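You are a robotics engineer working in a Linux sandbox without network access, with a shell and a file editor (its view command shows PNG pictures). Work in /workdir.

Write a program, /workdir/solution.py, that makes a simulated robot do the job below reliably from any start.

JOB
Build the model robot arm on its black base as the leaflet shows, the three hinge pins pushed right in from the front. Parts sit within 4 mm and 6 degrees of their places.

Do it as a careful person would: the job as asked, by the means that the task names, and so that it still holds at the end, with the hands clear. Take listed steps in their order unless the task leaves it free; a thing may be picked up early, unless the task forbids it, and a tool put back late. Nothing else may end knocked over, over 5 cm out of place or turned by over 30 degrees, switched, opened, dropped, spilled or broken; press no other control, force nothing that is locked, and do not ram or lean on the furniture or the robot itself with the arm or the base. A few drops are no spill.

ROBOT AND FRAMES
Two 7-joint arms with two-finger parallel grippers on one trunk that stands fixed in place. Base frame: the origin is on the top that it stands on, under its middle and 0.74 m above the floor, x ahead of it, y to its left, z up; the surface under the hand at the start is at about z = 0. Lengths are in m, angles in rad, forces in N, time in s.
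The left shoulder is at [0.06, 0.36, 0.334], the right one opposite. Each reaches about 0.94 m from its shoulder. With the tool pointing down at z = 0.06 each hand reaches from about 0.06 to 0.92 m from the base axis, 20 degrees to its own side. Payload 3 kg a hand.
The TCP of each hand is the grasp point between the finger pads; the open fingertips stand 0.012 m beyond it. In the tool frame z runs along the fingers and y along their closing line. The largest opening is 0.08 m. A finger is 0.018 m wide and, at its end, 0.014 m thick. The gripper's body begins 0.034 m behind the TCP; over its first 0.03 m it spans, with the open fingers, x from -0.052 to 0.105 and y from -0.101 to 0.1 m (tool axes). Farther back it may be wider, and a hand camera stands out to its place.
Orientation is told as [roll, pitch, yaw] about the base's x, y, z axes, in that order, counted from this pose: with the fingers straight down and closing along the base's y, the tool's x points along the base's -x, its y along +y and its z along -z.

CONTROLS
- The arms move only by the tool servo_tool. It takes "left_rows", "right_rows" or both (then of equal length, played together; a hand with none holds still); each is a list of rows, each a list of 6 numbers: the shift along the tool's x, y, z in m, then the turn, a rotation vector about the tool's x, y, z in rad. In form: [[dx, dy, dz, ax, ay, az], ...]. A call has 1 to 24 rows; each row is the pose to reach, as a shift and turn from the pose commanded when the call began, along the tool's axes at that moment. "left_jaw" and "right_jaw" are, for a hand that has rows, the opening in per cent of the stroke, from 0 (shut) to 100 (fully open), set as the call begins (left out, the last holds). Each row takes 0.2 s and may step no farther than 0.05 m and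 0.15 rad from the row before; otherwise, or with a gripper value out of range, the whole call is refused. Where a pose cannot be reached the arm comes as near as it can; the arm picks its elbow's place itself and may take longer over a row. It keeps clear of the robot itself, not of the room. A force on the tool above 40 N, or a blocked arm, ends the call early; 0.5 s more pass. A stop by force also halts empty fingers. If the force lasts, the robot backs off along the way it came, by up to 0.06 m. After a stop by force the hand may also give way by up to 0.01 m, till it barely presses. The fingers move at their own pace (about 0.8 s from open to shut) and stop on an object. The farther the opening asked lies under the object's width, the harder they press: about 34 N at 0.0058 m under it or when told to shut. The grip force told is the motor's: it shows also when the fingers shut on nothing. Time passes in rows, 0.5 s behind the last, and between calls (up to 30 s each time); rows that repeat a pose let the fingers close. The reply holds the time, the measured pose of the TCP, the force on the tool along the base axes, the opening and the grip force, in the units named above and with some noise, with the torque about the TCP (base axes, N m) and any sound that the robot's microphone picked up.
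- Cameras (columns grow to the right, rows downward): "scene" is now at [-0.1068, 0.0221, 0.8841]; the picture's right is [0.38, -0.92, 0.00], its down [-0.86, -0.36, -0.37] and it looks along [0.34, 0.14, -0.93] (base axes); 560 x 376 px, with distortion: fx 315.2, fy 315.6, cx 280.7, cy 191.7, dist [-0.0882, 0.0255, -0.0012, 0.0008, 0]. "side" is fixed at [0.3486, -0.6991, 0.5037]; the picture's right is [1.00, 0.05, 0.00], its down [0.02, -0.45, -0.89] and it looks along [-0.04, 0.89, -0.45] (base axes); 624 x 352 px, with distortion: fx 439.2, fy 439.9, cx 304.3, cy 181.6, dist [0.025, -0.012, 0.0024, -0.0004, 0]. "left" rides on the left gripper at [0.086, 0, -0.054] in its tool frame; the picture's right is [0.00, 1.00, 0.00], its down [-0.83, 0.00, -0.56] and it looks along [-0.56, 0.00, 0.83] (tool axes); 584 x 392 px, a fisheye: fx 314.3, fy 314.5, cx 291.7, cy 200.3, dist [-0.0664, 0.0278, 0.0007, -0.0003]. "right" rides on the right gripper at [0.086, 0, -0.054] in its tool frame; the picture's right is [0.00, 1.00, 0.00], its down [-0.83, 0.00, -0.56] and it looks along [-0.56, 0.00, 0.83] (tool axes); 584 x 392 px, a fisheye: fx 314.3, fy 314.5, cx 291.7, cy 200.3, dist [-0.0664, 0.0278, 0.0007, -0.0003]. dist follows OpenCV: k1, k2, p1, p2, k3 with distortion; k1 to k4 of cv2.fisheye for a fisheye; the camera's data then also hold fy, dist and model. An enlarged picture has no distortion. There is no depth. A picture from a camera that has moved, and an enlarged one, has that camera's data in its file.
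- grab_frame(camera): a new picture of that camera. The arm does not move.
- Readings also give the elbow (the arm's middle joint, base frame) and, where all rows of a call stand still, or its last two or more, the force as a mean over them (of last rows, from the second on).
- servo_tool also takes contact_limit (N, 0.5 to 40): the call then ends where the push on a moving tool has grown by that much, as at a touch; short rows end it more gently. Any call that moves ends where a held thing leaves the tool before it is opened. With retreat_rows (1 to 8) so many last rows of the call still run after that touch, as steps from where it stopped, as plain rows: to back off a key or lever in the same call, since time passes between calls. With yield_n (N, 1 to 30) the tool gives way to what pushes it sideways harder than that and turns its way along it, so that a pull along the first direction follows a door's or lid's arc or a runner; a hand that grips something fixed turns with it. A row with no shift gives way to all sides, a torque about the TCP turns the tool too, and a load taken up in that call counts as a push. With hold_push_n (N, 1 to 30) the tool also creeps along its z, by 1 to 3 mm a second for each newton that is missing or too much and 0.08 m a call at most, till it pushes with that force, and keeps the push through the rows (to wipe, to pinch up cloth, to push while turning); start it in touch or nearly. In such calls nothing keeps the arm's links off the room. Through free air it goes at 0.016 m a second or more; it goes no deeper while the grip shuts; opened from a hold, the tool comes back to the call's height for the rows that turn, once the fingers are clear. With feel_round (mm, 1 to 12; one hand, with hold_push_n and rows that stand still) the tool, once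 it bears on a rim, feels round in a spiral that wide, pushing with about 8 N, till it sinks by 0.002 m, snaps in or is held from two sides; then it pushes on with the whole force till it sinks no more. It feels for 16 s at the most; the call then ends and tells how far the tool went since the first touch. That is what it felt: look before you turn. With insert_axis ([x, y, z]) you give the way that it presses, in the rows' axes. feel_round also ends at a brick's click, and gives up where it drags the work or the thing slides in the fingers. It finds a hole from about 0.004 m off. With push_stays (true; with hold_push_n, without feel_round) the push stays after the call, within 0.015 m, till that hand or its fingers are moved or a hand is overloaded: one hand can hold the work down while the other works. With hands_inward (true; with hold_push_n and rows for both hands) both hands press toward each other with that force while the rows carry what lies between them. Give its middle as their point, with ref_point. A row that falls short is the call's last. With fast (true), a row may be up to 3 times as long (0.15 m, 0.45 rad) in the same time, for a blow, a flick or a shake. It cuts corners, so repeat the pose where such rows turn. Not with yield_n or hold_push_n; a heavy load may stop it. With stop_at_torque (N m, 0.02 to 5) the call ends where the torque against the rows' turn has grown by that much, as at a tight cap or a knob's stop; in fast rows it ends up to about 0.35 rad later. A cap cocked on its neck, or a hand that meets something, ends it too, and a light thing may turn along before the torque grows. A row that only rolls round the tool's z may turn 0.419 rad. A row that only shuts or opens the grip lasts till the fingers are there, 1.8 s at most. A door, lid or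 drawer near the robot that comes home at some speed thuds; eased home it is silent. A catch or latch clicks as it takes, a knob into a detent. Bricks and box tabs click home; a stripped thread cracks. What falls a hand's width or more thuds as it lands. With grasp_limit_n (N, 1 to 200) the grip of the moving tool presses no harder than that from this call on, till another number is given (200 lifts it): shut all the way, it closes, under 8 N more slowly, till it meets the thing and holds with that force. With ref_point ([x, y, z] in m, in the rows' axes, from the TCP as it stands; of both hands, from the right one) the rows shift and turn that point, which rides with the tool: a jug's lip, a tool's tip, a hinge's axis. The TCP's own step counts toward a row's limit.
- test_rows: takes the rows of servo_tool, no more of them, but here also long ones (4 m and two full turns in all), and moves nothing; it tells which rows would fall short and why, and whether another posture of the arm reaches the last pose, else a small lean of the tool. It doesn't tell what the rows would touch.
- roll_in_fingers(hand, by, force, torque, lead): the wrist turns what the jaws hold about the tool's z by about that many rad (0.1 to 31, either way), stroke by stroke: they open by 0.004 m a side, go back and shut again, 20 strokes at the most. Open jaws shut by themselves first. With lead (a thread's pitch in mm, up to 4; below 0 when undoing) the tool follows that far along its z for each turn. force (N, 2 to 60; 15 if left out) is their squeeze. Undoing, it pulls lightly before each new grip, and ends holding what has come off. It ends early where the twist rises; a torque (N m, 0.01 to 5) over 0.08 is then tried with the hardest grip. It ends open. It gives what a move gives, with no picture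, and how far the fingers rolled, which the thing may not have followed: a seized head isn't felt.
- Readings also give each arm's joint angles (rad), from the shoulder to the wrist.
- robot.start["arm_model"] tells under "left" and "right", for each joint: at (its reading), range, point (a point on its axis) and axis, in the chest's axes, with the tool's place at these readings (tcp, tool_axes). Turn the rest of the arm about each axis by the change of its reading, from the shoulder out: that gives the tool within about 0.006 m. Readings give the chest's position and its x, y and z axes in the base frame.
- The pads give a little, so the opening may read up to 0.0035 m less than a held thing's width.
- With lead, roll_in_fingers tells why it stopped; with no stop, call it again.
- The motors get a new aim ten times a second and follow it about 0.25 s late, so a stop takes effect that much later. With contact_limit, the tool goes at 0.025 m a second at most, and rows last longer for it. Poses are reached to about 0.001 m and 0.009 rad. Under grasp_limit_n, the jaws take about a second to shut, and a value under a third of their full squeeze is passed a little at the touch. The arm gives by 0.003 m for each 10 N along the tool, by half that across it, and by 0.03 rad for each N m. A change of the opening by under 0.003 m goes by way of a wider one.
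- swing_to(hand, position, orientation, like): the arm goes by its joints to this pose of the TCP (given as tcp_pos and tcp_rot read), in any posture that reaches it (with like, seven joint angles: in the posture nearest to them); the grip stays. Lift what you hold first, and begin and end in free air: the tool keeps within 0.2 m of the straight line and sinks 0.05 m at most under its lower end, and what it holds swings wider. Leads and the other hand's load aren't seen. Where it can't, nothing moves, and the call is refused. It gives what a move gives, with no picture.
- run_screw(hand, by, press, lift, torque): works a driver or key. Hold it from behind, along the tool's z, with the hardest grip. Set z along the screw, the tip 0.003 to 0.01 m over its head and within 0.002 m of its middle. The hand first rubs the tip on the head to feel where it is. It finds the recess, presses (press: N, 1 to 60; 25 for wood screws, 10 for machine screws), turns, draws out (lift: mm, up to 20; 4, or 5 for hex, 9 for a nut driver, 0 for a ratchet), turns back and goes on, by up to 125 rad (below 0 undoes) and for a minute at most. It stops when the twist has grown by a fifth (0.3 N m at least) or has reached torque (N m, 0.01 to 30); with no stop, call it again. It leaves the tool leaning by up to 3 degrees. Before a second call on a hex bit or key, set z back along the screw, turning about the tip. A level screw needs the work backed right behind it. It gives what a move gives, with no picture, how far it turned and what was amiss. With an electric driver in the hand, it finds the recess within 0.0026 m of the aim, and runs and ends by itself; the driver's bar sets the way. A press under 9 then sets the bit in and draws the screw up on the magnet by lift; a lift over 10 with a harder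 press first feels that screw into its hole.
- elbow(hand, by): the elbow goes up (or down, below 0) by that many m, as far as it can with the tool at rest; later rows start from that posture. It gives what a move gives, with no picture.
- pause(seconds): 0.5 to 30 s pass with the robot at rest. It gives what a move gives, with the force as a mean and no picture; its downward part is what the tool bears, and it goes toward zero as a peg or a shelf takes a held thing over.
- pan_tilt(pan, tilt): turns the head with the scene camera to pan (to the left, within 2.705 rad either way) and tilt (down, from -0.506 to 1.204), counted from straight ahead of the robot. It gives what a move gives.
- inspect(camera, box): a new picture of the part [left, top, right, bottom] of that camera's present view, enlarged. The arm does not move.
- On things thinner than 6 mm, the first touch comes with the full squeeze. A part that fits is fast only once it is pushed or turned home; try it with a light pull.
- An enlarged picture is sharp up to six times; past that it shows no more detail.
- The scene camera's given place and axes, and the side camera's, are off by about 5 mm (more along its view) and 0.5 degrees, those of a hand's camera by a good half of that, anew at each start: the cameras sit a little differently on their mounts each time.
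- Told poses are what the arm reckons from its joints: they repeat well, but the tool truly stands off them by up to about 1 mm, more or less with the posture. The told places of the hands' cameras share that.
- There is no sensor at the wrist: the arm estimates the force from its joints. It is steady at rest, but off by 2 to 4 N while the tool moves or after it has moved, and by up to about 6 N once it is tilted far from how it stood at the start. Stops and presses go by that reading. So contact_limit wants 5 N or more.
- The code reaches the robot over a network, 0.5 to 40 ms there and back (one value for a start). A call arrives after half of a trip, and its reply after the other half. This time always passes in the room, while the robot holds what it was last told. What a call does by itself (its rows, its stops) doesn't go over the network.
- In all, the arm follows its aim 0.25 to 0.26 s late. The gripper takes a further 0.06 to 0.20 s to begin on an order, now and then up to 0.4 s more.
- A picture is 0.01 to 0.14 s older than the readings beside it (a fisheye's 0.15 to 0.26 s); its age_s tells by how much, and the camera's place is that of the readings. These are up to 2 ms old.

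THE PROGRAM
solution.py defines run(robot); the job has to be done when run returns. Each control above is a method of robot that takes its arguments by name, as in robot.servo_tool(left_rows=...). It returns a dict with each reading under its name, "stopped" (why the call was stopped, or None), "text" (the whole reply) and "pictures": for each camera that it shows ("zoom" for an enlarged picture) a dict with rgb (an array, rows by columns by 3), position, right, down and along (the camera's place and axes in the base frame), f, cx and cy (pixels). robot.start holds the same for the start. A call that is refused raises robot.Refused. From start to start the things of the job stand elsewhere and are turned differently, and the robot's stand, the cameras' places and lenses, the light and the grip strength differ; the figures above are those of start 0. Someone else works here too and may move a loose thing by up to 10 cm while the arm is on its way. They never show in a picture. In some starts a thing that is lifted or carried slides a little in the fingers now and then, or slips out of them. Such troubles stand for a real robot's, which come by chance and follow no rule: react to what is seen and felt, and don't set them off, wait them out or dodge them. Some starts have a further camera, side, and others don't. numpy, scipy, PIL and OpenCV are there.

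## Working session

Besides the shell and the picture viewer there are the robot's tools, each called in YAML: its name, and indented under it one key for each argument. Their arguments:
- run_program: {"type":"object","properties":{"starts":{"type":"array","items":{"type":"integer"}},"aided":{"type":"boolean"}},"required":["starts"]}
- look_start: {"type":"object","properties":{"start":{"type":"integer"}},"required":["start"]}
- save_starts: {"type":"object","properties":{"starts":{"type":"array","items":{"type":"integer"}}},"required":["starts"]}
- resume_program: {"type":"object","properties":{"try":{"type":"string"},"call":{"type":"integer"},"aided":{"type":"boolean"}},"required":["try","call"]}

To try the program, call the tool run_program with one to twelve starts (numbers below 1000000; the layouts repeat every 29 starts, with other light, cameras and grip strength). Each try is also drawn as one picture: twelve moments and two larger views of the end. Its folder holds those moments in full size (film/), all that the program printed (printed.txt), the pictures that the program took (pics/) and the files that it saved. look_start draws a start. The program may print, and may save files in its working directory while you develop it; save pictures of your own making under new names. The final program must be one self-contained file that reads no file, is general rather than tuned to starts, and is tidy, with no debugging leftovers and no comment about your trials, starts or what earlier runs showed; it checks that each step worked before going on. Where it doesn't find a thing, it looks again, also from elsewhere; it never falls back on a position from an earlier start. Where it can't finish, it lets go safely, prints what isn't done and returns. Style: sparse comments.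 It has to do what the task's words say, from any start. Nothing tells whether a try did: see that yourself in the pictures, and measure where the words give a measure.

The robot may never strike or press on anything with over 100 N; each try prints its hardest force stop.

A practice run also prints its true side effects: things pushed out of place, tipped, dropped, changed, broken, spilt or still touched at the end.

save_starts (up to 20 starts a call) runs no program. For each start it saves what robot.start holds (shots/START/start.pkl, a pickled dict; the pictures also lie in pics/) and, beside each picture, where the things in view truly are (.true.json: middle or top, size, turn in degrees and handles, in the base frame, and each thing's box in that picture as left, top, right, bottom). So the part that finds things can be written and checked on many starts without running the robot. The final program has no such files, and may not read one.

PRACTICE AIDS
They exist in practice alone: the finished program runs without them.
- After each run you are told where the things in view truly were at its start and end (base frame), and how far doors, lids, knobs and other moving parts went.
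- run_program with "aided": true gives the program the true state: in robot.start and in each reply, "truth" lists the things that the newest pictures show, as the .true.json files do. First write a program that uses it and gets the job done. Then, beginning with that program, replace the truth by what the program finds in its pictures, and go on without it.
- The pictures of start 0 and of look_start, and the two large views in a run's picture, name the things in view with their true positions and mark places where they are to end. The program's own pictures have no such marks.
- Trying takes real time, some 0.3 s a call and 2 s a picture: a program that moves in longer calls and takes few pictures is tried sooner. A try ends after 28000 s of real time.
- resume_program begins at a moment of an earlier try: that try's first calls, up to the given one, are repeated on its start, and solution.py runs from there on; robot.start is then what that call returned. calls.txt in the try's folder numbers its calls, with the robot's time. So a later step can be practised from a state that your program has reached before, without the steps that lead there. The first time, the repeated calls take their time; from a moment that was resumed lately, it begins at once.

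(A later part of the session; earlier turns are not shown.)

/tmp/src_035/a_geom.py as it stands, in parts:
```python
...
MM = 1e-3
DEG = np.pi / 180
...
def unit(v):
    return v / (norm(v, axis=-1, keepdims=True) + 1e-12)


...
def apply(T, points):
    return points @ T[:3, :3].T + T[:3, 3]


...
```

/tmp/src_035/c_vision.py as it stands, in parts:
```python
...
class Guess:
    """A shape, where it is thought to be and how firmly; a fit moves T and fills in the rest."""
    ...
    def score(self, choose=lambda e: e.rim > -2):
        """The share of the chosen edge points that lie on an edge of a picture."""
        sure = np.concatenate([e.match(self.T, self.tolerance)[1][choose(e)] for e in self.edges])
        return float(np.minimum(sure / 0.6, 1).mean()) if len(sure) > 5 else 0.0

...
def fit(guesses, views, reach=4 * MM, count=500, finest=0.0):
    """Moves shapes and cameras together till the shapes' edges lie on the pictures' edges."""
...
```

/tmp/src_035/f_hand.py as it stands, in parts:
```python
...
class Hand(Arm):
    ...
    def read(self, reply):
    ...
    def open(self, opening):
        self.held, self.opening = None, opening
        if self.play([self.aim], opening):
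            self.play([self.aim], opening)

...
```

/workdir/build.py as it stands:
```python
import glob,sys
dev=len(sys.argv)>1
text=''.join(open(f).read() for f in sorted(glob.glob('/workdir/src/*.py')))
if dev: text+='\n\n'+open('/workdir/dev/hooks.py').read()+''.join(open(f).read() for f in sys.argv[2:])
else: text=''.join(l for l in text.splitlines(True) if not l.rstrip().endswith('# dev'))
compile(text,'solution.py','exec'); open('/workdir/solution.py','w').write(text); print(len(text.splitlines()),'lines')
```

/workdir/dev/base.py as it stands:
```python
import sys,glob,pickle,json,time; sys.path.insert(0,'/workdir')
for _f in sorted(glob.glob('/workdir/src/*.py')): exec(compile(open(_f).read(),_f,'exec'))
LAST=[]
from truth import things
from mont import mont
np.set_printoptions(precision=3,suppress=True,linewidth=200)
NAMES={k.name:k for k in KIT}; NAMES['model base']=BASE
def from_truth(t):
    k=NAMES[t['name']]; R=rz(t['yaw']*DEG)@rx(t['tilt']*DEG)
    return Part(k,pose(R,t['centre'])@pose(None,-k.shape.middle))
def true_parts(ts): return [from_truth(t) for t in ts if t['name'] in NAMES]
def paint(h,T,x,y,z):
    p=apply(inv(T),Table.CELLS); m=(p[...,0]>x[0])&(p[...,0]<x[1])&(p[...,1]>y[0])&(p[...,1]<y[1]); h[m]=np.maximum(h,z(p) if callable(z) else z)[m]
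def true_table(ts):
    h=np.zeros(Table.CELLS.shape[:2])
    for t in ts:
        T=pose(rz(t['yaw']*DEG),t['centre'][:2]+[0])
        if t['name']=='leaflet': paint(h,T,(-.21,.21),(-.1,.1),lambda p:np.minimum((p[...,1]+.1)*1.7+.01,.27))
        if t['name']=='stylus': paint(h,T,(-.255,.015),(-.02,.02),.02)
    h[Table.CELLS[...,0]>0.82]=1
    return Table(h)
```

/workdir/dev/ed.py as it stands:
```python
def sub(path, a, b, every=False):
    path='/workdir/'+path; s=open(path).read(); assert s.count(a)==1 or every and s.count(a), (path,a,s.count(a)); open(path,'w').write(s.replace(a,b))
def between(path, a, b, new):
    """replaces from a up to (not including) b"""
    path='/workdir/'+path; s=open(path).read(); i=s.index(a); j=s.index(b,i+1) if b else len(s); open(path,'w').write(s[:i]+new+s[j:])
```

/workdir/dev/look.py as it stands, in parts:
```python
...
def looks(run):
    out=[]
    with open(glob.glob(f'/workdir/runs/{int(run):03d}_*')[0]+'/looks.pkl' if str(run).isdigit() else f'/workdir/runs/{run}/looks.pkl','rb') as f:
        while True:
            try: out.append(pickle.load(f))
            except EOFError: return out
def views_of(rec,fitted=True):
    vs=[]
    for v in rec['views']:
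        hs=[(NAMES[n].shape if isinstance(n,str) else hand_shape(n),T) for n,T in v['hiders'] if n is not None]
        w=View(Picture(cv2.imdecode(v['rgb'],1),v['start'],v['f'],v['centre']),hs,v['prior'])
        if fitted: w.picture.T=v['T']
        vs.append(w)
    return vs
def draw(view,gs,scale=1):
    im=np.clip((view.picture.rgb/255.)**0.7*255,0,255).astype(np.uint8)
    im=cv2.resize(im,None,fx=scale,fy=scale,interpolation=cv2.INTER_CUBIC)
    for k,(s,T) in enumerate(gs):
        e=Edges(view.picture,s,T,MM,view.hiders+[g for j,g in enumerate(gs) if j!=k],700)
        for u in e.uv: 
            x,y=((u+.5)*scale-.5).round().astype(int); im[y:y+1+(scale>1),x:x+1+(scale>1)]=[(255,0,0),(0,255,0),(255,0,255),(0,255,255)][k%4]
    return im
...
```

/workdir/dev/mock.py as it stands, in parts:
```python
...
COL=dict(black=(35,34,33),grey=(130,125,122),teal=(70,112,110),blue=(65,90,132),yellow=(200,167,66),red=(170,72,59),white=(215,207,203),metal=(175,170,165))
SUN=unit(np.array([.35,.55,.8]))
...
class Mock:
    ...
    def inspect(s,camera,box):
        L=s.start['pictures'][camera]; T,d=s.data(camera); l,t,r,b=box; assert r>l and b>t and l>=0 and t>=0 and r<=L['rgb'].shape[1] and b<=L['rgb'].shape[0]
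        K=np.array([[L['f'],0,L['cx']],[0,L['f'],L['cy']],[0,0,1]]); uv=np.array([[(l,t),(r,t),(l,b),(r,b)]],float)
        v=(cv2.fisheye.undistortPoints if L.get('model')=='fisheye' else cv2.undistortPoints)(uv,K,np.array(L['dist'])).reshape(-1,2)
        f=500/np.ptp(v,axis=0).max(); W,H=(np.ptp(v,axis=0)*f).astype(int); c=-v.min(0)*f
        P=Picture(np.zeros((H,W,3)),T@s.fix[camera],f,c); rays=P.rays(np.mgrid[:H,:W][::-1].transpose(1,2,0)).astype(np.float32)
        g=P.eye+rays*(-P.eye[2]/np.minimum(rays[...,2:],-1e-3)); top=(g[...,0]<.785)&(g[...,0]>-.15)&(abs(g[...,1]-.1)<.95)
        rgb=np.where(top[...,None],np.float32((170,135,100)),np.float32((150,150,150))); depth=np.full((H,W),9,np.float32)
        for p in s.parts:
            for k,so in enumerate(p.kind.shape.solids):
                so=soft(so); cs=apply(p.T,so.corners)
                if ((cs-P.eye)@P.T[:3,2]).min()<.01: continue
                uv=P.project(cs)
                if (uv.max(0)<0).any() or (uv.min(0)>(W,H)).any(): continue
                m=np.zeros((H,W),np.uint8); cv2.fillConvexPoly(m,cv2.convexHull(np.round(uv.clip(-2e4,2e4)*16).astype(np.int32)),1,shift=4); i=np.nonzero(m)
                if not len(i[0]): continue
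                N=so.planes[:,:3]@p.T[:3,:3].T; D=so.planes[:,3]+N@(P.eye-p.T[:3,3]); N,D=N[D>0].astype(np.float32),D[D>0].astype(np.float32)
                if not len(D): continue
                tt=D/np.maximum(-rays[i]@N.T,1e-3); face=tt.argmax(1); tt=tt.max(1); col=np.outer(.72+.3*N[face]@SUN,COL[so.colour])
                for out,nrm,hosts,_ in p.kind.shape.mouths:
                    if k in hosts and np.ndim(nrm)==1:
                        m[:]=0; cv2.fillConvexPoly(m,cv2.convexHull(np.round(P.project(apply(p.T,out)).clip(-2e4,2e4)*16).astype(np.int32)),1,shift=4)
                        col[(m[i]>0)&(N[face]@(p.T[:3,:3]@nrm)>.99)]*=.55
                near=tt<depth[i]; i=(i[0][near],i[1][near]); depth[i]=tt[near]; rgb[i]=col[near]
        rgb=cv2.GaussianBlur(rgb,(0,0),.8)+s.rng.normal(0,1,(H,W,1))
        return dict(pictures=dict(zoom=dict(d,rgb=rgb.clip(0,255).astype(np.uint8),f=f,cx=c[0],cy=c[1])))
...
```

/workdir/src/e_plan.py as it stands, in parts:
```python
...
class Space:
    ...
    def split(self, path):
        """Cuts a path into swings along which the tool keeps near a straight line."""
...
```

View /tmp/look.png

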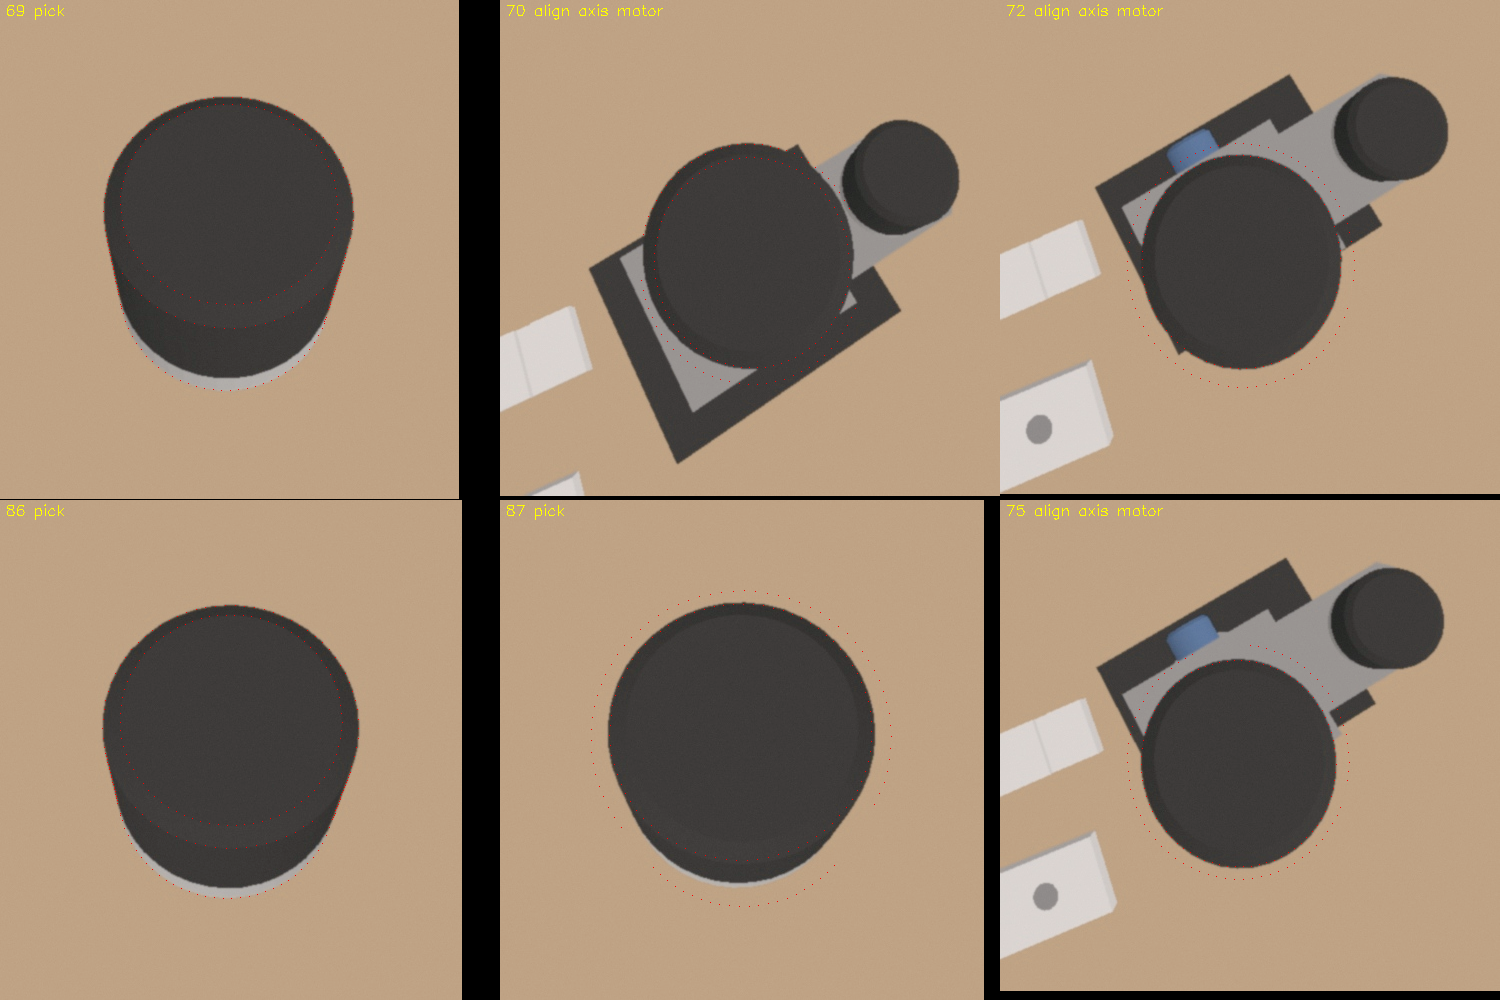

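```bash
cd /workdir && export OMP_NUM_THREADS=1 && sed -n '95,277p' src/a_geom.py; cat > /tmp/t26.py <<'E'
exec(open('/workdir/dev/look.py').read().split("if __name__")[0])
import os
rows=[]
for run in sorted(os.listdir('/workdir/runs')):
    if run[:3] not in('029','030','034','035'): continue
    for i,r in enumerate(looks(run)):
        n,T0,T=r['guesses'][0][:3]
        if n in('axis motor','stylus','hinge pin','tool flange') and r['tag'].startswith(('pick','align')) and len(r['views'])==1:
            eye=r['views'][0]['start'][:3,3]; top=apply(T,NAMES[n].shape.solids[0].middle); a=np.arccos(unit(eye-top)@T[:3,2])/DEG
            if a<30: rows.append((round(a),run,i,n,r['tag'][:5],round(norm(eye-top)*1e3),round(float((T[:3,3]-T0[:3,3])@unit(eye-top)*1e3),1)))
for r in sorted(rows)[:40]: print(r)
print(len(rows))
E
timeout 500 python /tmp/t26.py
```

```text
    """The twist about a point that takes pose A to pose B."""
    D = B @ inv(A)
    return np.r_[apply(D, about) - about, rotvec(D[:3, :3])]


def blend(A, B, t):
    R = A[:3, :3] @ turn(t * rotvec(A[:3, :3].T @ B[:3, :3]))
    return pose(R, A[:3, 3] + t * (B[:3, 3] - A[:3, 3]))


def gap(A, B):
    return norm(A[:3, 3] - B[:3, 3]), norm(rotvec(A[:3, :3].T @ B[:3, :3]))


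def apart(A, B, shift, angle):
    return any(np.greater(gap(A, B), (shift * MM, angle * DEG)))


def heading(T):
    return np.arctan2(T[1, 0], T[0, 0])


# ---------------------------------------------------------------- shapes (given in mm)

class Solid:
    """A convex piece of a part."""

    def __init__(self, corners, colour=None, bevel=0.0, rounding=0.0):
        self.colour, self.bevel, self.rounding = colour, bevel * MM, rounding * MM
        self.hull = ConvexHull(np.asarray(corners, float) * MM)
        self.corners = self.hull.points[self.hull.vertices]
        self.planes = self.hull.equations[np.unique(self.hull.equations.round(6), axis=0, return_index=True)[1]]
        self.middle = (self.corners.min(0) + self.corners.max(0)) / 2
        self.half = self.corners.max(0) - self.middle
        self.radius = norm(self.corners - self.middle, axis=1).max()

    def edges(self):
        hull = self.hull
        for i, (corners, others) in enumerate(zip(hull.simplices, hull.neighbors)):
            for k, j in enumerate(others):
                n1, n2 = hull.equations[i, :3], hull.equations[j, :3]
                if j > i and n1 @ n2 < 1 - 1e-6:
                    a, b = hull.points[np.delete(corners, k)]
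                    yield a, b, n1, n2

    def hides(self, points, eye):
        ray = eye - points
        along = np.clip(dot(self.middle - points, ray) / dot(ray, ray), 0, 1)
        near = norm(points + along[:, None] * ray - self.middle, axis=1) < self.radius + MM
        out = points[near] @ self.planes[:, :3].T + self.planes[:, 3] - 0.08 * MM
        rate = ray[near] @ self.planes[:, :3].T
        t = -out / np.where(abs(rate) < 1e-12, 1e-12, rate)
        hidden = np.zeros(len(points), bool)
        hidden[near] = np.where(rate < 0, t, 0).max(1, initial=0) < np.where(rate >= 0, t, 1).min(1, initial=1)
        return hidden

    def distance(self, points):
        return (points @ self.planes[:, :3].T + self.planes[:, 3]).max(-1)

    def skin(self, spacing):
        """Points spread evenly over the surface, corners first."""
        points = [self.corners]
        for a, b, _, _ in self.edges():
            points.append(np.linspace(a, b, int(norm(b - a) / spacing * 3) + 2))
        for a, b, c in self.hull.points[self.hull.simplices]:
            n = int(max(norm(b - a), norm(c - a)) / spacing * 2) + 2
            u, v = np.triu_indices(n)
            points.append(a + np.outer(u, b - a) / (n - 1) + np.outer(n - 1 - v, c - a) / (n - 1))
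        points = np.vstack(points)
        return points[np.unique(np.floor(points / spacing + 0.37), axis=0, return_index=True)[1]]


def box(x, y, z, colour=None, bevel=0.0):
    x, y, z = (v if isinstance(v, tuple) else (-v, v) for v in (x, y, z))
    return Solid(list(itertools.product(x, y, z)), colour, bevel)


def circle(radius, sides=40):
    a = (np.arange(sides) + 0.5) * 2 * np.pi / sides
    return radius * (1 + (np.pi / sides) ** 2 / 3) * np.c_[np.cos(a), np.sin(a)]


def rectangle(u, v, cut=0.0):
    (u0, u1), (v0, v1) = (w if isinstance(w, tuple) else (-w, w) for w in (u, v))
    if not cut:
        return np.array([(u0, v0), (u1, v0), (u1, v1), (u0, v1)], float)
    return np.array([(u0 + cut, v0), (u1 - cut, v0), (u1, v0 + cut), (u1, v1 - cut),
                     (u1 - cut, v1), (u0 + cut, v1), (u0, v1 - cut), (u0, v0 + cut)], float)


def lift(outline, axis, level):
    return np.insert(np.asarray(outline, float), axis, level, axis=1)


def prism(outline, axis, levels, colour=None, bevel=0.0):
    return Solid(np.vstack([lift(outline, axis, level) for level in levels]), colour, bevel)


def lathe(profile, colour=None, bevel=0.0, at=(0, 0)):
    corners = np.vstack([lift(circle(r) + at, 2, z) for r, z in profile])
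    return Solid(corners, colour, bevel, max(r for r, _ in profile))


def mouth(outline, axis, level, side, hosts=(0,), steep=0.2):
    """The rim of a hole in the face of the host solids that looks along one axis."""
    return lift(outline, axis, level) * MM, side * np.eye(3)[axis], hosts, steep


def band(radius, level, hosts):
    """The line round a cylinder where its colour changes."""
    return lift(circle(radius), 2, level) * MM, lift(circle(1), 2, 0), hosts, 0.25


class Hider:
    """Convex solids that block the view."""

    def __init__(self, solids):
        self.solids = solids
        corners = np.vstack([s.corners for s in solids])
        self.corners = corners[ConvexHull(corners).vertices]
        self.middle = (corners.min(0) + corners.max(0)) / 2
        self.radius = norm(corners - self.middle, axis=1).max()

    def hides(self, points, eye):
        return np.any([s.hides(points, eye) for s in self.solids], axis=0)


class Shape(Hider):
    """Convex solids and hole rims, with points sampled along all their edges."""

    def __init__(self, solids, mouths=(), spacing=1.0 * MM):
        super().__init__(solids)
        self.mouths = mouths  # dev
        rows = []

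        def add(a, b, n1, n2, bevel, hosts, steep, rim):
            length = norm(b - a)
            trim = bevel if length > 6 * MM else 0
            n = max(1, round((length - 2 * trim) / spacing))
            along = (b - a) / length
            points = a + along * (trim + (np.arange(n)[:, None] + 0.5) / n * (length - 2 * trim))
            rest = np.r_[along, n1, n2, bevel, sum(1 << h for h in hosts), steep, rim, length / n]
            rows.append(np.c_[points, np.tile(rest, (n, 1))])

        for k, solid in enumerate(solids):
            for edge in solid.edges():
                add(*edge, solid.bevel, (k,), 0.12 if solid.bevel < 2 * MM else 1, -1)
        for k, (outline, normal, hosts, steep) in enumerate(mouths):
            for a, b, n in zip(outline, np.roll(outline, 1, axis=0), np.broadcast_to(normal, outline.shape)):
                add(a, b, n, n, 0.0, hosts, steep, k)
        rows = np.vstack(rows)
        hosts = rows[:, 13].astype(int)
        for k, solid in enumerate(solids):
            keep = (solid.distance(rows[:, :3]) > 0.08 * MM) | (hosts >> k & 1 > 0)
            rows, hosts = rows[keep], hosts[keep]
        self.points, self.tangent, self.n1, self.n2 = (rows[:, i:i + 3].copy() for i in (0, 3, 6, 9))
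        self.bevel, self.steep, self.length = rows[:, 12], rows[:, 14], rows[:, 16]
        self.hosts, self.rim = hosts, rows[:, 15].astype(int)
        self.bend = dot(self.n1, self.n2)
        self.luck = (np.arange(len(rows)) * 0.6180339887) % 1

    def distance(self, points):
        return np.min([s.distance(points) for s in self.solids], axis=0)

    def outline(self, eye, spacing):
        """Edge points seen from eye: place, tangent, outward normal (zero on inner edges) and rim number."""
        i = np.flatnonzero(self.luck * spacing < self.length)
        view = unit(eye - self.points[i])
        f1, f2 = dot(view, self.n1[i]), dot(view, self.n2[i])
        contour = f1 * f2 < 0
        inner = (np.minimum(f1, f2) > self.steep[i]) & ((self.bend[i] < 0.85) | (self.rim[i] >= 0))
        keep = contour | inner
        i, view, contour = i[keep], view[keep], contour[keep]
        mean = self.n1[i] + self.n2[i]
        across = unit(np.cross(self.tangent[i], view))
        across *= np.sign(dot(across, mean))[:, None]
        normal = np.where(contour[:, None], across, unit(mean))
        points = self.points[i] + self.bevel[i, None] * (normal - mean / (1 + self.bend[i, None]))
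        seen = np.ones(len(i), bool)
        for k, solid in enumerate(self.solids):
            test = seen & (self.hosts[i] >> k & 1 == 0)
            seen[test] = ~solid.hides(self.points[i[test]], eye)
        return points[seen], self.tangent[i[seen]], (normal * contour[:, None])[seen], self.rim[i[seen]]
(9, '035_start11', 74, 'axis motor', 'align', 101, -0.1)
(9, '035_start11', 75, 'axis motor', 'align', 101, -0.1)
(10, '035_start11', 78, 'axis motor', 'align', 101, 0.2)
(14, '035_start21', 81, 'axis motor', 'align', 109, -0.1)
(15, '035_start21', 82, 'axis motor', 'align', 108, 0.6)
(17, '034_start16', 50, 'hinge pin', 'align', 113, -0.9)
(17, '034_start16', 51, 'hinge pin', 'align', 113, -0.2)
(18, '034_start5', 106, 'axis motor', 'align', 107, -0.5)
(18, '034_start5', 107, 'axis motor', 'align', 107, -0.0)
(18, '034_start5', 109, 'axis motor', 'align', 107, 0.1)
(19, '034_start5', 112, 'axis motor', 'pick', 161, -0.5)
(22, '034_start4', 149, 'axis motor', 'pick', 156, -0.2)
(22, '035_start7', 124, 'tool flange', 'pick', 163, 0.7)
(24, '034_start1', 74, 'axis motor', 'pick', 159, -0.3)
(25, '034_start5', 113, 'axis motor', 'pick', 140, 0.1)
(26, '030_start22', 108, 'tool flange', 'pick', 166, 0.9)
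(26, '030_start6', 117, 'tool flange', 'pick', 164, 0.4)
(26, '035_start18', 111, 'hinge pin', 'align', 106, 0.5)
(26, '035_start18', 112, 'hinge pin', 'align', 106, 0.1)
(27, '029_start3', 101, 'tool flange', 'pick', 162, 0.2)
(27, '030_start14', 120, 'tool flange', 'pick', 161, 0.0)
(27, '030_start9', 113, 'tool flange', 'pick', 159, 0.2)
(27, '034_start17', 126, 'tool flange', 'pick', 165, -0.6)
(27, '034_start35', 116, 'tool flange', 'pick', 162, 0.4)
(27, '035_start11', 73, 'axis motor', 'pick', 135, 0.0)
(28, '029_start0', 116, 'tool flange', 'pick', 164, -0.2)
(28, '030_start26', 129, 'tool flange', 'pick', 164, -0.3)
(28, '034_start1', 112, 'tool flange', 'pick', 156, 0.4)
(28, '034_start2', 138, 'tool flange', 'pick', 171, -0.3)
(28, '034_start35', 76, 'axis motor', 'pick', 159, -0.2)
(28, '034_start4', 121, 'tool flange', 'pick', 156, -0.2)
(28, '034_start4', 150, 'axis motor', 'pick', 136, 0.0)
(28, '035_start7', 87, 'axis motor', 'pick', 158, 0.2)
(28, '035_start7', 125, 'tool flange', 'pick', 141, 0.6)
(29, '030_start26', 94, 'axis motor', 'pick', 158, -0.1)
(29, '035_start20', 85, 'axis motor', 'pick', 159, -0.2)
(29, '035_start21', 118, 'hinge pin', 'align', 110, 0.2)
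(29, '035_start21', 119, 'hinge pin', 'align', 110, -0.2)
(30, '030_start6', 80, 'axis motor', 'pick', 154, 0.2)
39
```

```bash
cd /workdir && export OMP_NUM_THREADS=1 && cat > /tmp/t27.py <<'E'
exec(open('/workdir/dev/look.py').read().split("if __name__")[0])
ims=[]
for run,i in (('035_start11',74),('035_start21',81),('034_start5',106),('034_start5',112),('034_start16',50),('035_start7',124)):
    r=looks(run)[i]; v=views_of(r)[0]; n,T0,T=r['guesses'][0][:3]
    g=fit([Guess(NAMES[n].shape,T,r['guesses'][0][3])],[v],2*MM)
    im=draw(v,[(NAMES[n].shape,T)]); cv2.putText(im,f'{run} {i} {g.score():.2f}',(5,15),0,.5,(255,255,0)); ims.append(cv2.resize(im,(480,480)))
cv2.imwrite('/tmp/look.png',np.vstack([np.hstack(ims[:3]),np.hstack(ims[3:])])[...,::-1])
E
python /tmp/t27.py
```

```text
(no output)
```

View /tmp/look.png

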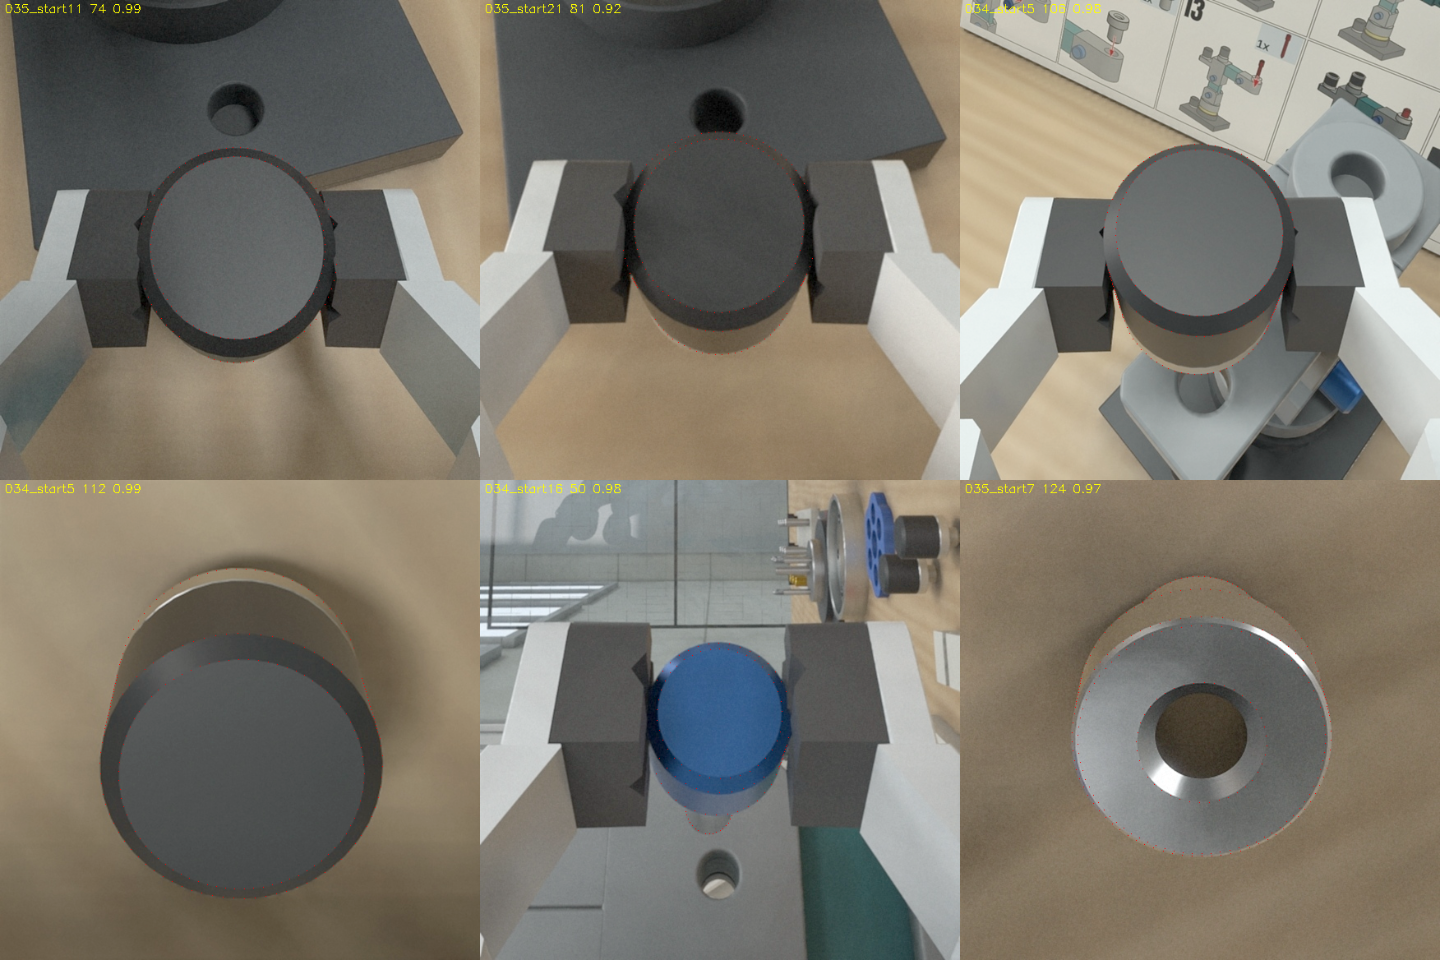

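```bash
cd /workdir && export OMP_NUM_THREADS=1 OPENBLAS_NUM_THREADS=1 && python - <<'E'
exec(open('/workdir/dev/ed.py').read())
sub('dev/mock.py',"col=np.outer(.72+.3*N[face]@SUN,COL[so.colour])","col=np.outer(.72+.3*N[face]@SUN+(so.colour=='black')*1.2*(N[face]@p.T[:3,2]>.99),COL[so.colour])")
E
(timeout 560 python dev/mock.py 11 1 0 2>&1 | tail -4 | cut -c1-300 & timeout 560 python dev/mock.py 27 2 1 2>&1 | tail -4 | cut -c1-300; wait); python build.py dev
```

```text
11 1 truth: [] 132s
Setback: the forearm is not where it should be
27 2 truth: [] 155s
2812 lines
```

run_program:
  starts: [40,52,54,56,57,30,34,44,49,97]
  aided: true

```text
start 40: the program ran to its end; ended at 1633 s after 1020 calls; force stops 0; side effects: none; picture: runs/037_start40/film.png
truly, at the start (base frame, m): model base middle [0.334, 0.09, 0.032], turned -81.0 degrees; dial ring middle [0.181, 0.269, 0.005], turned 176.0 degrees; turret middle [0.132, 0.086, 0.035], turned -70.0 degrees; lower arm middle [0.375, 0.222, 0.01], turned -87.0 degrees; elbow housing middle [0.325, 0.386, 0.045], turned -49.0 degrees; forearm middle [0.24, -0.185, 0.016], turned -96.0 degrees; wrist housing middle [0.172, -0.15, 0.018], turned -89.0 degrees; hinge pin middle [0.322, -0.024, 0.014], turned -88.0 degrees; hinge pin middle [0.323, -0.074, 0.014], turned -88.0 degrees; hinge pin middle [0.325, -0.123, 0.014], turned -88.0 degrees; axis motor middle [0.18, -0.326, 0.02], turned 120.0 degrees; axis motor middle [0.467, -0.137, 0.02], turned 65.0 degrees; axis motor middle [0.431, 0.06, 0.02], turned 24.0 degrees; tool flange middle [0.521, -0.192, 0.018], turned -55.0 degrees; stylus middle [0.399, -0.272, 0.046], turned -91.0 degrees; leaflet middle [0.647, 0.14, 0.133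], turned -87.0 degrees
truly, at the end (base frame, m): model base middle [0.334, 0.09, 0.032], turned -81.0 degrees; dial ring middle [0.335, 0.084, 0.041], turned 99.0 degrees; turret middle [0.335, 0.084, 0.081], turned 99.0 degrees; lower arm middle [0.335, 0.083, 0.127], turned 99.0 degrees; elbow housing middle [0.332, 0.105, 0.186], turned -81.0 degrees; forearm middle [0.342, 0.034, 0.198], turned -82.0 degrees; wrist housing middle [0.351, -0.022, 0.195], turned -82.0 degrees; hinge pin middle [0.329, 0.082, 0.158], turned -82.0 degrees; hinge pin middle [0.33, 0.083, 0.095], turned -82.0 degrees; hinge pin middle [0.343, -0.003, 0.196], turned -82.0 degrees; axis motor middle [0.335, 0.082, 0.24], turned 33.0 degrees; axis motor middle [0.327, 0.135, 0.028], turned 89.0 degrees; axis motor middle [0.327, 0.135, 0.207], turned -95.0 degrees; tool flange middle [0.353, -0.04, 0.206], turned -17.0 degrees; stylus middle [0.353, -0.04, 0.199], turned -93.0 degrees
Setback: the wrist housing does not go in

start 52: the program ran to its end; ended at 1480 s after 953 calls; force stops 1, the hardest at 40 N; side effects: none; picture: runs/037_start52/film.png
truly, at the start (base frame, m): model base middle [0.249, 0.067, 0.032], turned 117.0 degrees; dial ring middle [0.188, 0.231, 0.005], turned 115.0 degrees; turret middle [0.361, 0.273, 0.035], turned 170.0 degrees; lower arm middle [0.306, 0.193, 0.01], turned -92.0 degrees; elbow housing middle [0.41, 0.022, 0.045], turned -94.0 degrees; forearm middle [0.23, -0.35, 0.016], turned 142.0 degrees; wrist housing middle [0.124, -0.077, 0.018], turned -100.0 degrees; hinge pin middle [0.273, -0.14, 0.014], turned -81.0 degrees; hinge pin middle [0.282, -0.19, 0.014], turned -81.0 degrees; hinge pin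 middle [0.289, -0.239, 0.014], turned -81.0 degrees; axis motor middle [0.319, -0.409, 0.02], turned 141.0 degrees; axis motor middle [0.224, -0.091, 0.02], turned -84.0 degrees; axis motor middle [0.419, -0.37, 0.02], turned -55.0 degrees; tool flange middle [0.319, -0.072, 0.018], turned 113.0 degrees; stylus middle [0.413, -0.31, 0.046], turned -83.0 degrees; leaflet middle [0.582, -0.032, 0.133], turned -90.0 degrees
truly, at the end (base frame, m): model base middle [0.249, 0.067, 0.032], turned 117.0 degrees; dial ring middle [0.246, 0.072, 0.041], turned 117.0 degrees; turret middle [0.246, 0.072, 0.081], turned 118.0 degrees; lower arm middle [0.246, 0.072, 0.127], turned 119.0 degrees; elbow housing middle [0.256, 0.053, 0.186], turned 119.0 degrees; forearm middle [0.221, 0.115, 0.198], turned 120.0 degrees; wrist housing middle [0.193, 0.164, 0.195], turned 120.0 degrees; hinge pin middle [0.25, 0.075, 0.158], turned 119.0 degrees; hinge pin middle [0.207, 0.149, 0.196], turned 119.0 degrees; hinge pin middle [0.251, 0.074, 0.096], turned 118.0 degrees; axis motor middle [0.271, 0.027, 0.208], turned 26.0 degrees; axis motor middle [0.245, 0.074, 0.24], turned -11.0 degrees; axis motor middle [0.27, 0.026, 0.028], turned -62.0 degrees; tool flange middle [0.184, 0.18, 0.205], turned 50.0 degrees; stylus middle [0.184, 0.18, 0.199], turned -118.0 degrees
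Setback: the right arm was stopped: stopped (right hand): the force on the tool passed its limit at 40 N (the readings are from after the stop); the commanded pose is now the measured one
Setback: the right arm was stopped: stopped (right hand): the held thing left the tool; the commanded pose is now the measured one

start 54: the simulator could not run this start; take another

start 56: the program ran to its end; ended at 1193 s after 744 calls; force stops 0; side effects: none; picture: runs/037_start56/film.png
truly, at the start (base frame, m): model base middle [0.356, 0.174, 0.032], turned 89.0 degrees; dial ring middle [0.479, 0.42, 0.005], turned 82.0 degrees; turret middle [0.25, 0.459, 0.035], turned 38.0 degrees; lower arm middle [0.341, 0.318, 0.01], turned -122.0 degrees; elbow housing middle [0.2, 0.275, 0.045], turned -43.0 degrees; forearm middle [0.095, 0.168, 0.016], turned -120.0 degrees; wrist housing middle [0.125, -0.062, 0.018], turned 127.0 degrees; hinge pin middle [0.33, 0.008, 0.014], turned -99.0 degrees; hinge pin middle [0.322, -0.043, 0.014], turned -99.0 degrees; hinge pin middle [0.314, -0.091, 0.014], turned -99.0 degrees; axis motor middle [0.286, 0.069, 0.02], turned 58.0 degrees; axis motor middle [0.462, 0.053, 0.02], turned -50.0 degrees; axis motor middle [0.354, 0.074, 0.02], turned -110.0 degrees; tool flange middle [0.389, -0.273, 0.018], turned -43.0 degrees; stylus middle [0.405, -0.197, 0.046], turned -90.0 degrees; parts rack middle [0.405, -0.075, 0.018], turned -90.0 degrees
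truly, at the end (base frame, m): model base middle [0.356, 0.174, 0.032], turned 89.0 degrees; dial ring middle [0.356, 0.18, 0.041], turned 90.0 degrees; turret middle [0.357, 0.18, 0.081], turned -91.0 degrees; lower arm middle [0.357, 0.181, 0.127], turned -90.0 degrees; elbow housing middle [0.356, 0.159, 0.186], turned 90.0 degrees; forearm middle [0.357, 0.23, 0.198], turned 90.0 degrees; wrist housing middle [0.357, 0.286, 0.194], turned 90.0 degrees; hinge pin middle [0.362, 0.266, 0.195], turned 90.0 degrees; hinge pin middle [0.362, 0.181, 0.158], turned -91.0 degrees; hinge pin middle [0.362, 0.18, 0.096], turned 89.0 degrees; axis motor middle [0.356, 0.13, 0.208], turned 118.0 degrees; axis motor middle [0.357, 0.184, 0.24], turned 56.0 degrees; axis motor middle [0.355, 0.128, 0.028], turned -73.0 degrees; tool flange middle [0.357, 0.304, 0.205], turned 56.0 degrees; stylus middle [0.357, 0.304, 0.198], turned -121.0 degrees

start 57: the simulator could not run this start; take another

start 30: the program ran to its end; ended at 1052 s after 671 calls; force stops 0; side effects: none; picture: runs/037_start30/film.png
truly, at the start (base frame, m): model base middle [0.326, -0.006, 0.032], turned -173.0 degrees; dial ring middle [0.301, 0.305, 0.005], turned -148.0 degrees; turret middle [0.165, 0.175, 0.035], turned -134.0 degrees; lower arm middle [0.366, 0.145, 0.01], turned -57.0 degrees; elbow housing middle [0.407, 0.265, 0.045], turned 140.0 degrees; forearm middle [0.158, 0.042, 0.016], turned 73.0 degrees; wrist housing middle [0.22, -0.312, 0.018], turned -133.0 degrees; hinge pin middle [0.298, -0.141, 0.014], turned -86.0 degrees; hinge pin middle [0.302, -0.192, 0.014], turned -85.0 degrees; hinge pin middle [0.305, -0.241, 0.014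], turned -86.0 degrees; axis motor middle [0.268, 0.104, 0.02], turned 132.0 degrees; axis motor middle [0.493, -0.428, 0.02], turned -30.0 degrees; axis motor middle [0.256, -0.406, 0.02], turned -72.0 degrees; tool flange middle [0.401, -0.116, 0.018], turned 141.0 degrees; stylus middle [0.425, -0.423, 0.046], turned -82.0 degrees; leaflet middle [0.605, -0.114, 0.133], turned -101.0 degrees
truly, at the end (base frame, m): model base middle [0.326, -0.006, 0.032], turned -173.0 degrees; dial ring middle [0.32, -0.007, 0.041], turned -173.0 degrees; turret middle [0.32, -0.007, 0.081], turned 6.0 degrees; lower arm middle [0.319, -0.007, 0.127], turned 6.0 degrees; elbow housing middle [0.342, -0.004, 0.185], turned -174.0 degrees; forearm middle [0.158, 0.042, 0.016], turned 73.0 degrees; wrist housing middle [0.22, -0.312, 0.018], turned -133.0 degrees; hinge pin middle [0.319, -0.002, 0.095], turned -174.0 degrees; hinge pin middle [0.302, -0.191, 0.014], turned -85.0 degrees; hinge pin middle [0.319, -0.002, 0.157], turned -173.0 degrees; axis motor middle [0.347, 0.158, 0.02], turned -173.0 degrees; axis motor middle [0.371, -0.001, 0.028], turned 54.0 degrees; axis motor middle [0.256, -0.406, 0.02], turned -72.0 degrees; tool flange middle [0.401, -0.116, 0.018], turned 141.0 degrees; stylus middle [0.425, -0.423, 0.046], turned -82.0 degrees
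Setback: the dial ring is not where it should be
Setback: the left hand did not get through: stopped in row 8 (left hand): the held thing left the tool; the commanded pose is now the measured one
Setback: the left arm was stopped: stopped (left hand): the held thing left the tool; the commanded pose is now the measured one
Setback: no way to fit the shelf motor
Setback: no way to fit the shelf motor
Setback: no way to fit the shelf motor
Setback: no way to fit the shelf motor
Setback: no way to fit the shelf motor
Setback: no way to fit the shelf motor
Setback: no way to fit the shelf motor
Not done: shelf motor
Not done: top motor
Not done: forearm
Not done: wrist housing
Not done: wrist pin
Not done: tool flange
Not done: stylus

start 34: the program ran to its end; ended at 2103 s after 1639 calls; force stops 0; side effects: none; picture: runs/037_start34/film.png
truly, at the start (base frame, m): model base middle [0.354, 0.21, 0.032], turned -19.0 degrees; dial ring middle [0.288, 0.491, 0.005], turned -42.0 degrees; turret middle [0.216, 0.388, 0.035], turned 97.0 degrees; lower arm middle [0.34, 0.336, 0.01], turned -97.0 degrees; elbow housing middle [0.38, 0.464, 0.045], turned -97.0 degrees; forearm middle [0.1, 0.1, 0.016], turned -139.0 degrees; wrist housing middle [0.119, -0.19, 0.018], turned -83.0 degrees; hinge pin middle [0.293, 0.085, 0.014], turned -72.0 degrees; hinge pin middle [0.309, 0.037, 0.014], turned -72.0 degrees; hinge pin middle [0.325, -0.01, 0.014], turned -72.0 degrees; axis motor middle [0.41, 0.096, 0.02], turned 45.0 degrees; axis motor middle [0.517, -0.107, 0.02], turned -18.0 degrees; axis motor middle [0.516, -0.159, 0.02], turned 118.0 degrees; tool flange middle [0.225, 0.07, 0.018], turned 42.0 degrees; stylus middle [0.409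, -0.217, 0.046], turned -88.0 degrees; leaflet middle [0.563, 0.289, 0.133], turned -93.0 degrees
truly, at the end (base frame, m): model base middle [0.354, 0.21, 0.032], turned -19.0 degrees; dial ring middle [0.359, 0.208, 0.041], turned -19.0 degrees; turret middle [0.359, 0.208, 0.081], turned -19.0 degrees; lower arm middle [0.36, 0.208, 0.127], turned 161.0 degrees; elbow housing middle [0.338, 0.216, 0.185], turned -19.0 degrees; forearm middle [0.404, 0.193, 0.199], turned -19.0 degrees; wrist housing middle [0.458, 0.175, 0.197], turned -19.0 degrees; hinge pin middle [0.358, 0.204, 0.095], turned -20.0 degrees; hinge pin middle [0.438, 0.177, 0.197], turned -18.0 degrees; hinge pin middle [0.358, 0.203, 0.157], turned -19.0 degrees; axis motor middle [0.36, 0.208, 0.24], turned 160.0 degrees; axis motor middle [0.311, 0.226, 0.028], turned 175.0 degrees; axis motor middle [0.31, 0.225, 0.206], turned -144.0 degrees; tool flange middle [0.415, 0.095, 0.013], turned 57.0 degrees; stylus middle [0.409, -0.217, 0.046], turned -88.0 degrees
Setback: the right arm was stopped: stopped (right hand): the held thing left the tool; the commanded pose is now the measured one
Setback: the right arm cannot follow its path
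Setback: the right arm was stopped: stopped (right hand): the held thing left the tool; the commanded pose is now the measured one
Setback: the left arm was stopped: stopped (left hand): the held thing left the tool; the commanded pose is now the measured one
Setback: the tool flange had to be pushed clear
Setback: the tool flange had to be pushed clear
Setback: the tool flange had to be pushed clear
Setback: the tool flange had to be pushed clear
Setback: the tool flange had to be pushed clear
Setback: the tool flange had to be pushed clear
Setback: the tool flange had to be pushed clear
Not done: tool flange
Not done: stylus

start 44: the program ran to its end; ended at 1295 s after 795 calls; force stops 0; side effects: none; picture: runs/037_start44/film.png
truly, at the start (base frame, m): model base middle [0.359, 0.243, 0.032], turned -166.0 degrees; dial ring middle [0.197, 0.288, 0.005], turned 60.0 degrees; turret middle [0.309, 0.547, 0.035], turned -135.0 degrees; lower arm middle [0.357, 0.351, 0.01], turned -88.0 degrees; elbow housing middle [0.348, 0.423, 0.045], turned -177.0 degrees; forearm middle [0.286, -0.219, 0.016], turned 175.0 degrees; wrist housing middle [0.473, 0.22, 0.018], turned 87.0 degrees; hinge pin middle [0.278, -0.036, 0.014], turned -110.0 degrees; hinge pin middle [0.26, -0.083, 0.014], turned -110.0 degrees; hinge pin middle [0.243, -0.129, 0.014], turned -110.0 degrees; axis motor middle [0.24, 0.117, 0.02], turned -164.0 degrees; axis motor middle [0.092, 0.082, 0.02], turned -161.0 degrees; axis motor middle [0.178, -0.198, 0.02], turned 154.0 degrees; tool flange middle [0.484, 0.02, 0.018], turned 176.0 degrees; stylus middle [0.402, -0.145, 0.046], turned -90.0 degrees; parts rack middle [0.403, -0.023, 0.018], turned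 -90.0 degrees
truly, at the end (base frame, m): model base middle [0.359, 0.243, 0.032], turned -166.0 degrees; dial ring middle [0.353, 0.242, 0.041], turned 14.0 degrees; turret middle [0.353, 0.242, 0.081], turned -166.0 degrees; lower arm middle [0.352, 0.242, 0.127], turned 14.0 degrees; elbow housing middle [0.373, 0.247, 0.186], turned -166.0 degrees; forearm middle [0.305, 0.23, 0.198], turned -166.0 degrees; wrist housing middle [0.25, 0.216, 0.194], turned -166.0 degrees; hinge pin middle [0.351, 0.246, 0.158], turned -166.0 degrees; hinge pin middle [0.352, 0.247, 0.096], turned -166.0 degrees; hinge pin middle [0.268, 0.226, 0.195], turned -166.0 degrees; axis motor middle [0.401, 0.254, 0.208], turned 74.0 degrees; axis motor middle [0.35, 0.241, 0.241], turned 95.0 degrees; axis motor middle [0.404, 0.254, 0.028], turned 94.0 degrees; tool flange middle [0.232, 0.211, 0.205], turned -57.0 degrees; stylus middle [0.232, 0.211, 0.198], turned -119.0 degrees

start 49: the simulator could not run this start; take another

start 97: the program ran to its end; ended at 1503 s after 1007 calls; force stops 0; side effects: none; picture: runs/037_start97/film.png
truly, at the start (base frame, m): model base middle [0.332, 0.032, 0.032], turned 176.0 degrees; dial ring middle [0.164, 0.211, 0.005], turned -39.0 degrees; turret middle [0.416, 0.305, 0.035], turned 89.0 degrees; lower arm middle [0.379, 0.191, 0.01], turned -96.0 degrees; elbow housing middle [0.335, 0.312, 0.045], turned -84.0 degrees; forearm middle [0.11, -0.068, 0.016], turned -60.0 degrees; wrist housing middle [0.213, -0.278, 0.018], turned -157.0 degrees; hinge pin middle [0.338, -0.181, 0.014], turned -103.0 degrees; hinge pin middle [0.327, -0.231, 0.014], turned -103.0 degrees; hinge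 pin middle [0.316, -0.279, 0.014], turned -103.0 degrees; axis motor middle [0.298, 0.132, 0.02], turned 76.0 degrees; axis motor middle [0.347, -0.395, 0.02], turned -91.0 degrees; axis motor middle [0.474, -0.171, 0.014], turned -78.0 degrees; tool flange middle [0.21, -0.361, 0.018], turned -104.0 degrees; stylus middle [0.444, -0.354, 0.046], turned -81.0 degrees; leaflet middle [0.585, 0.073, 0.133], turned -89.0 degrees
truly, at the end (base frame, m): model base middle [0.33, 0.03, 0.032], turned 149.0 degrees; dial ring middle [0.326, 0.033, 0.041], turned -31.0 degrees; turret middle [0.325, 0.033, 0.081], turned -31.0 degrees; lower arm middle [0.325, 0.034, 0.127], turned 150.0 degrees; elbow housing middle [0.343, 0.022, 0.186], turned 150.0 degrees; forearm middle [0.282, 0.058, 0.198], turned 150.0 degrees; wrist housing middle [0.233, 0.086, 0.194], turned 150.0 degrees; hinge pin middle [0.328, 0.038, 0.096], turned 148.0 degrees; hinge pin middle [0.327, 0.038, 0.158], turned 149.0 degrees; hinge pin middle [0.253, 0.081, 0.195], turned 149.0 degrees; axis motor middle [0.37, 0.007, 0.028], turned -14.0 degrees; axis motor middle [0.369, 0.007, 0.208], turned 9.0 degrees; axis motor middle [0.322, 0.035, 0.24], turned -80.0 degrees; tool flange middle [0.217, 0.095, 0.205], turned -147.0 degrees; stylus middle [0.217, 0.095, 0.198], turned -127.0 degrees
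Setback: the right arm was stopped: stopped (right hand): the held thing left the tool; the commanded pose is now the measured one
Setback: the shelf motor had to be pushed clear
Setback: the left arm was stopped: stopped (left hand): the arm was blocked (forearm on something outside); the commanded pose is now the measured one
```

```bash
cd /workdir && ls runs | grep 037 && for s in 30 34 52 97 40; do echo == $s; grep -n "MISHAP\|PRESS\|UNFIT\|END" runs/037_start$s/log.txt | cut -c1-170; done; ls runs/037_start54 runs/037_start57 runs/037_start49 2>&1 | head -30
```

```text
037_start30
037_start34
037_start40
037_start44
037_start49
037_start52
037_start54
037_start56
037_start57
037_start97
== 30
90: 91/14.4 MISHAP the dial ring is not where it should be
380:120/24.5 MISHAP the left hand did not get through: stopped in row 8 (left hand): the held thing left the tool; the commanded pose is now the measured one
569:148/30.4 MISHAP the left arm was stopped: stopped (left hand): the held thing left the tool; the commanded pose is now the measured one
610:191/32.8 MISHAP no way to fit the shelf motor
629:212/33.8 MISHAP no way to fit the shelf motor
647:234/34.7 MISHAP no way to fit the shelf motor
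665:256/35.6 MISHAP no way to fit the shelf motor
683:279/36.6 MISHAP no way to fit the shelf motor
701:301/37.6 MISHAP no way to fit the shelf motor
719:323/38.5 MISHAP no way to fit the shelf motor
722:323/38.7 END rss 452 began 06:23
== 34
507:124/28.3 MISHAP the right arm was stopped: stopped (right hand): the held thing left the tool; the commanded pose is now the measured one
600:154/32.9 MISHAP the right arm cannot follow its path
763:184/38.6 MISHAP the right arm was stopped: stopped (right hand): the held thing left the tool; the commanded pose is now the measured one
1002:210/47.5 MISHAP the left arm was stopped: stopped (left hand): the held thing left the tool; the commanded pose is now the measured one
1045:238/51.3 MISHAP the tool flange had to be pushed clear
1087:259/55.1 MISHAP the tool flange had to be pushed clear
1130:280/59.4 MISHAP the tool flange had to be pushed clear
1174:298/63.1 MISHAP the tool flange had to be pushed clear
1217:324/67.0 MISHAP the tool flange had to be pushed clear
1261:343/70.7 MISHAP the tool flange had to be pushed clear
1303:365/74.2 MISHAP the tool flange had to be pushed clear
1309:365/74.4 END rss 466 began 06:22
== 52
496:124/28.0 MISHAP the right arm was stopped: stopped (right hand): the force on the tool passed its limit at 40 N (the readings are from after the stop); the commanded 
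836:152/38.8 MISHAP the right arm was stopped: stopped (right hand): the held thing left the tool; the commanded pose is now the measured one
1032:195/44.9 PRESS wrist pin 2.239 ('left', array([-0.27,  0.15, -0.95]), np.float64(0.6620661997364461))
1098:208/46.5 PRESS forearm 1.858 ('left', array([-0.87, -0.49, -0.  ]), np.float64(2.3240501466685877))
1174:222/48.8 END rss 462 began 06:22
== 97
583:133/30.8 MISHAP the right arm was stopped: stopped (right hand): the held thing left the tool; the commanded pose is now the measured one
647:153/34.1 MISHAP the shelf motor had to be pushed clear
723:160/36.5 MISHAP the left arm was stopped: stopped (left hand): the arm was blocked (forearm on something outside); the commanded pose is now the measured one
1118:221/50.7 END rss 516 began 06:22
== 40
813:160/42.1 MISHAP the wrist housing does not go in
1087:203/52.1 PRESS forearm 2.701 ('right', array([-0.03,  0.21, -0.98]), np.float64(0.5536822083001346))
1165:223/54.4 PRESS forearm 2.192 ('right', array([-0.03,  0.2 , -0.98]), np.float64(0.4103061794652491))
1242:235/56.8 END rss 456 began 06:23
runs/037_start49:
calls.pkl
log.txt
looks.pkl
map.pkl
pics
printed.txt
solution.py
survey1.pkl

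runs/037_start54:
calls.pkl
log.txt
looks.pkl
map.pkl
pics
printed.txt
solution.py
survey1.pkl

runs/037_start57:
calls.pkl
log.txt
looks.pkl
map.pkl
pics
printed.txt
solution.py
survey1.pkl
```

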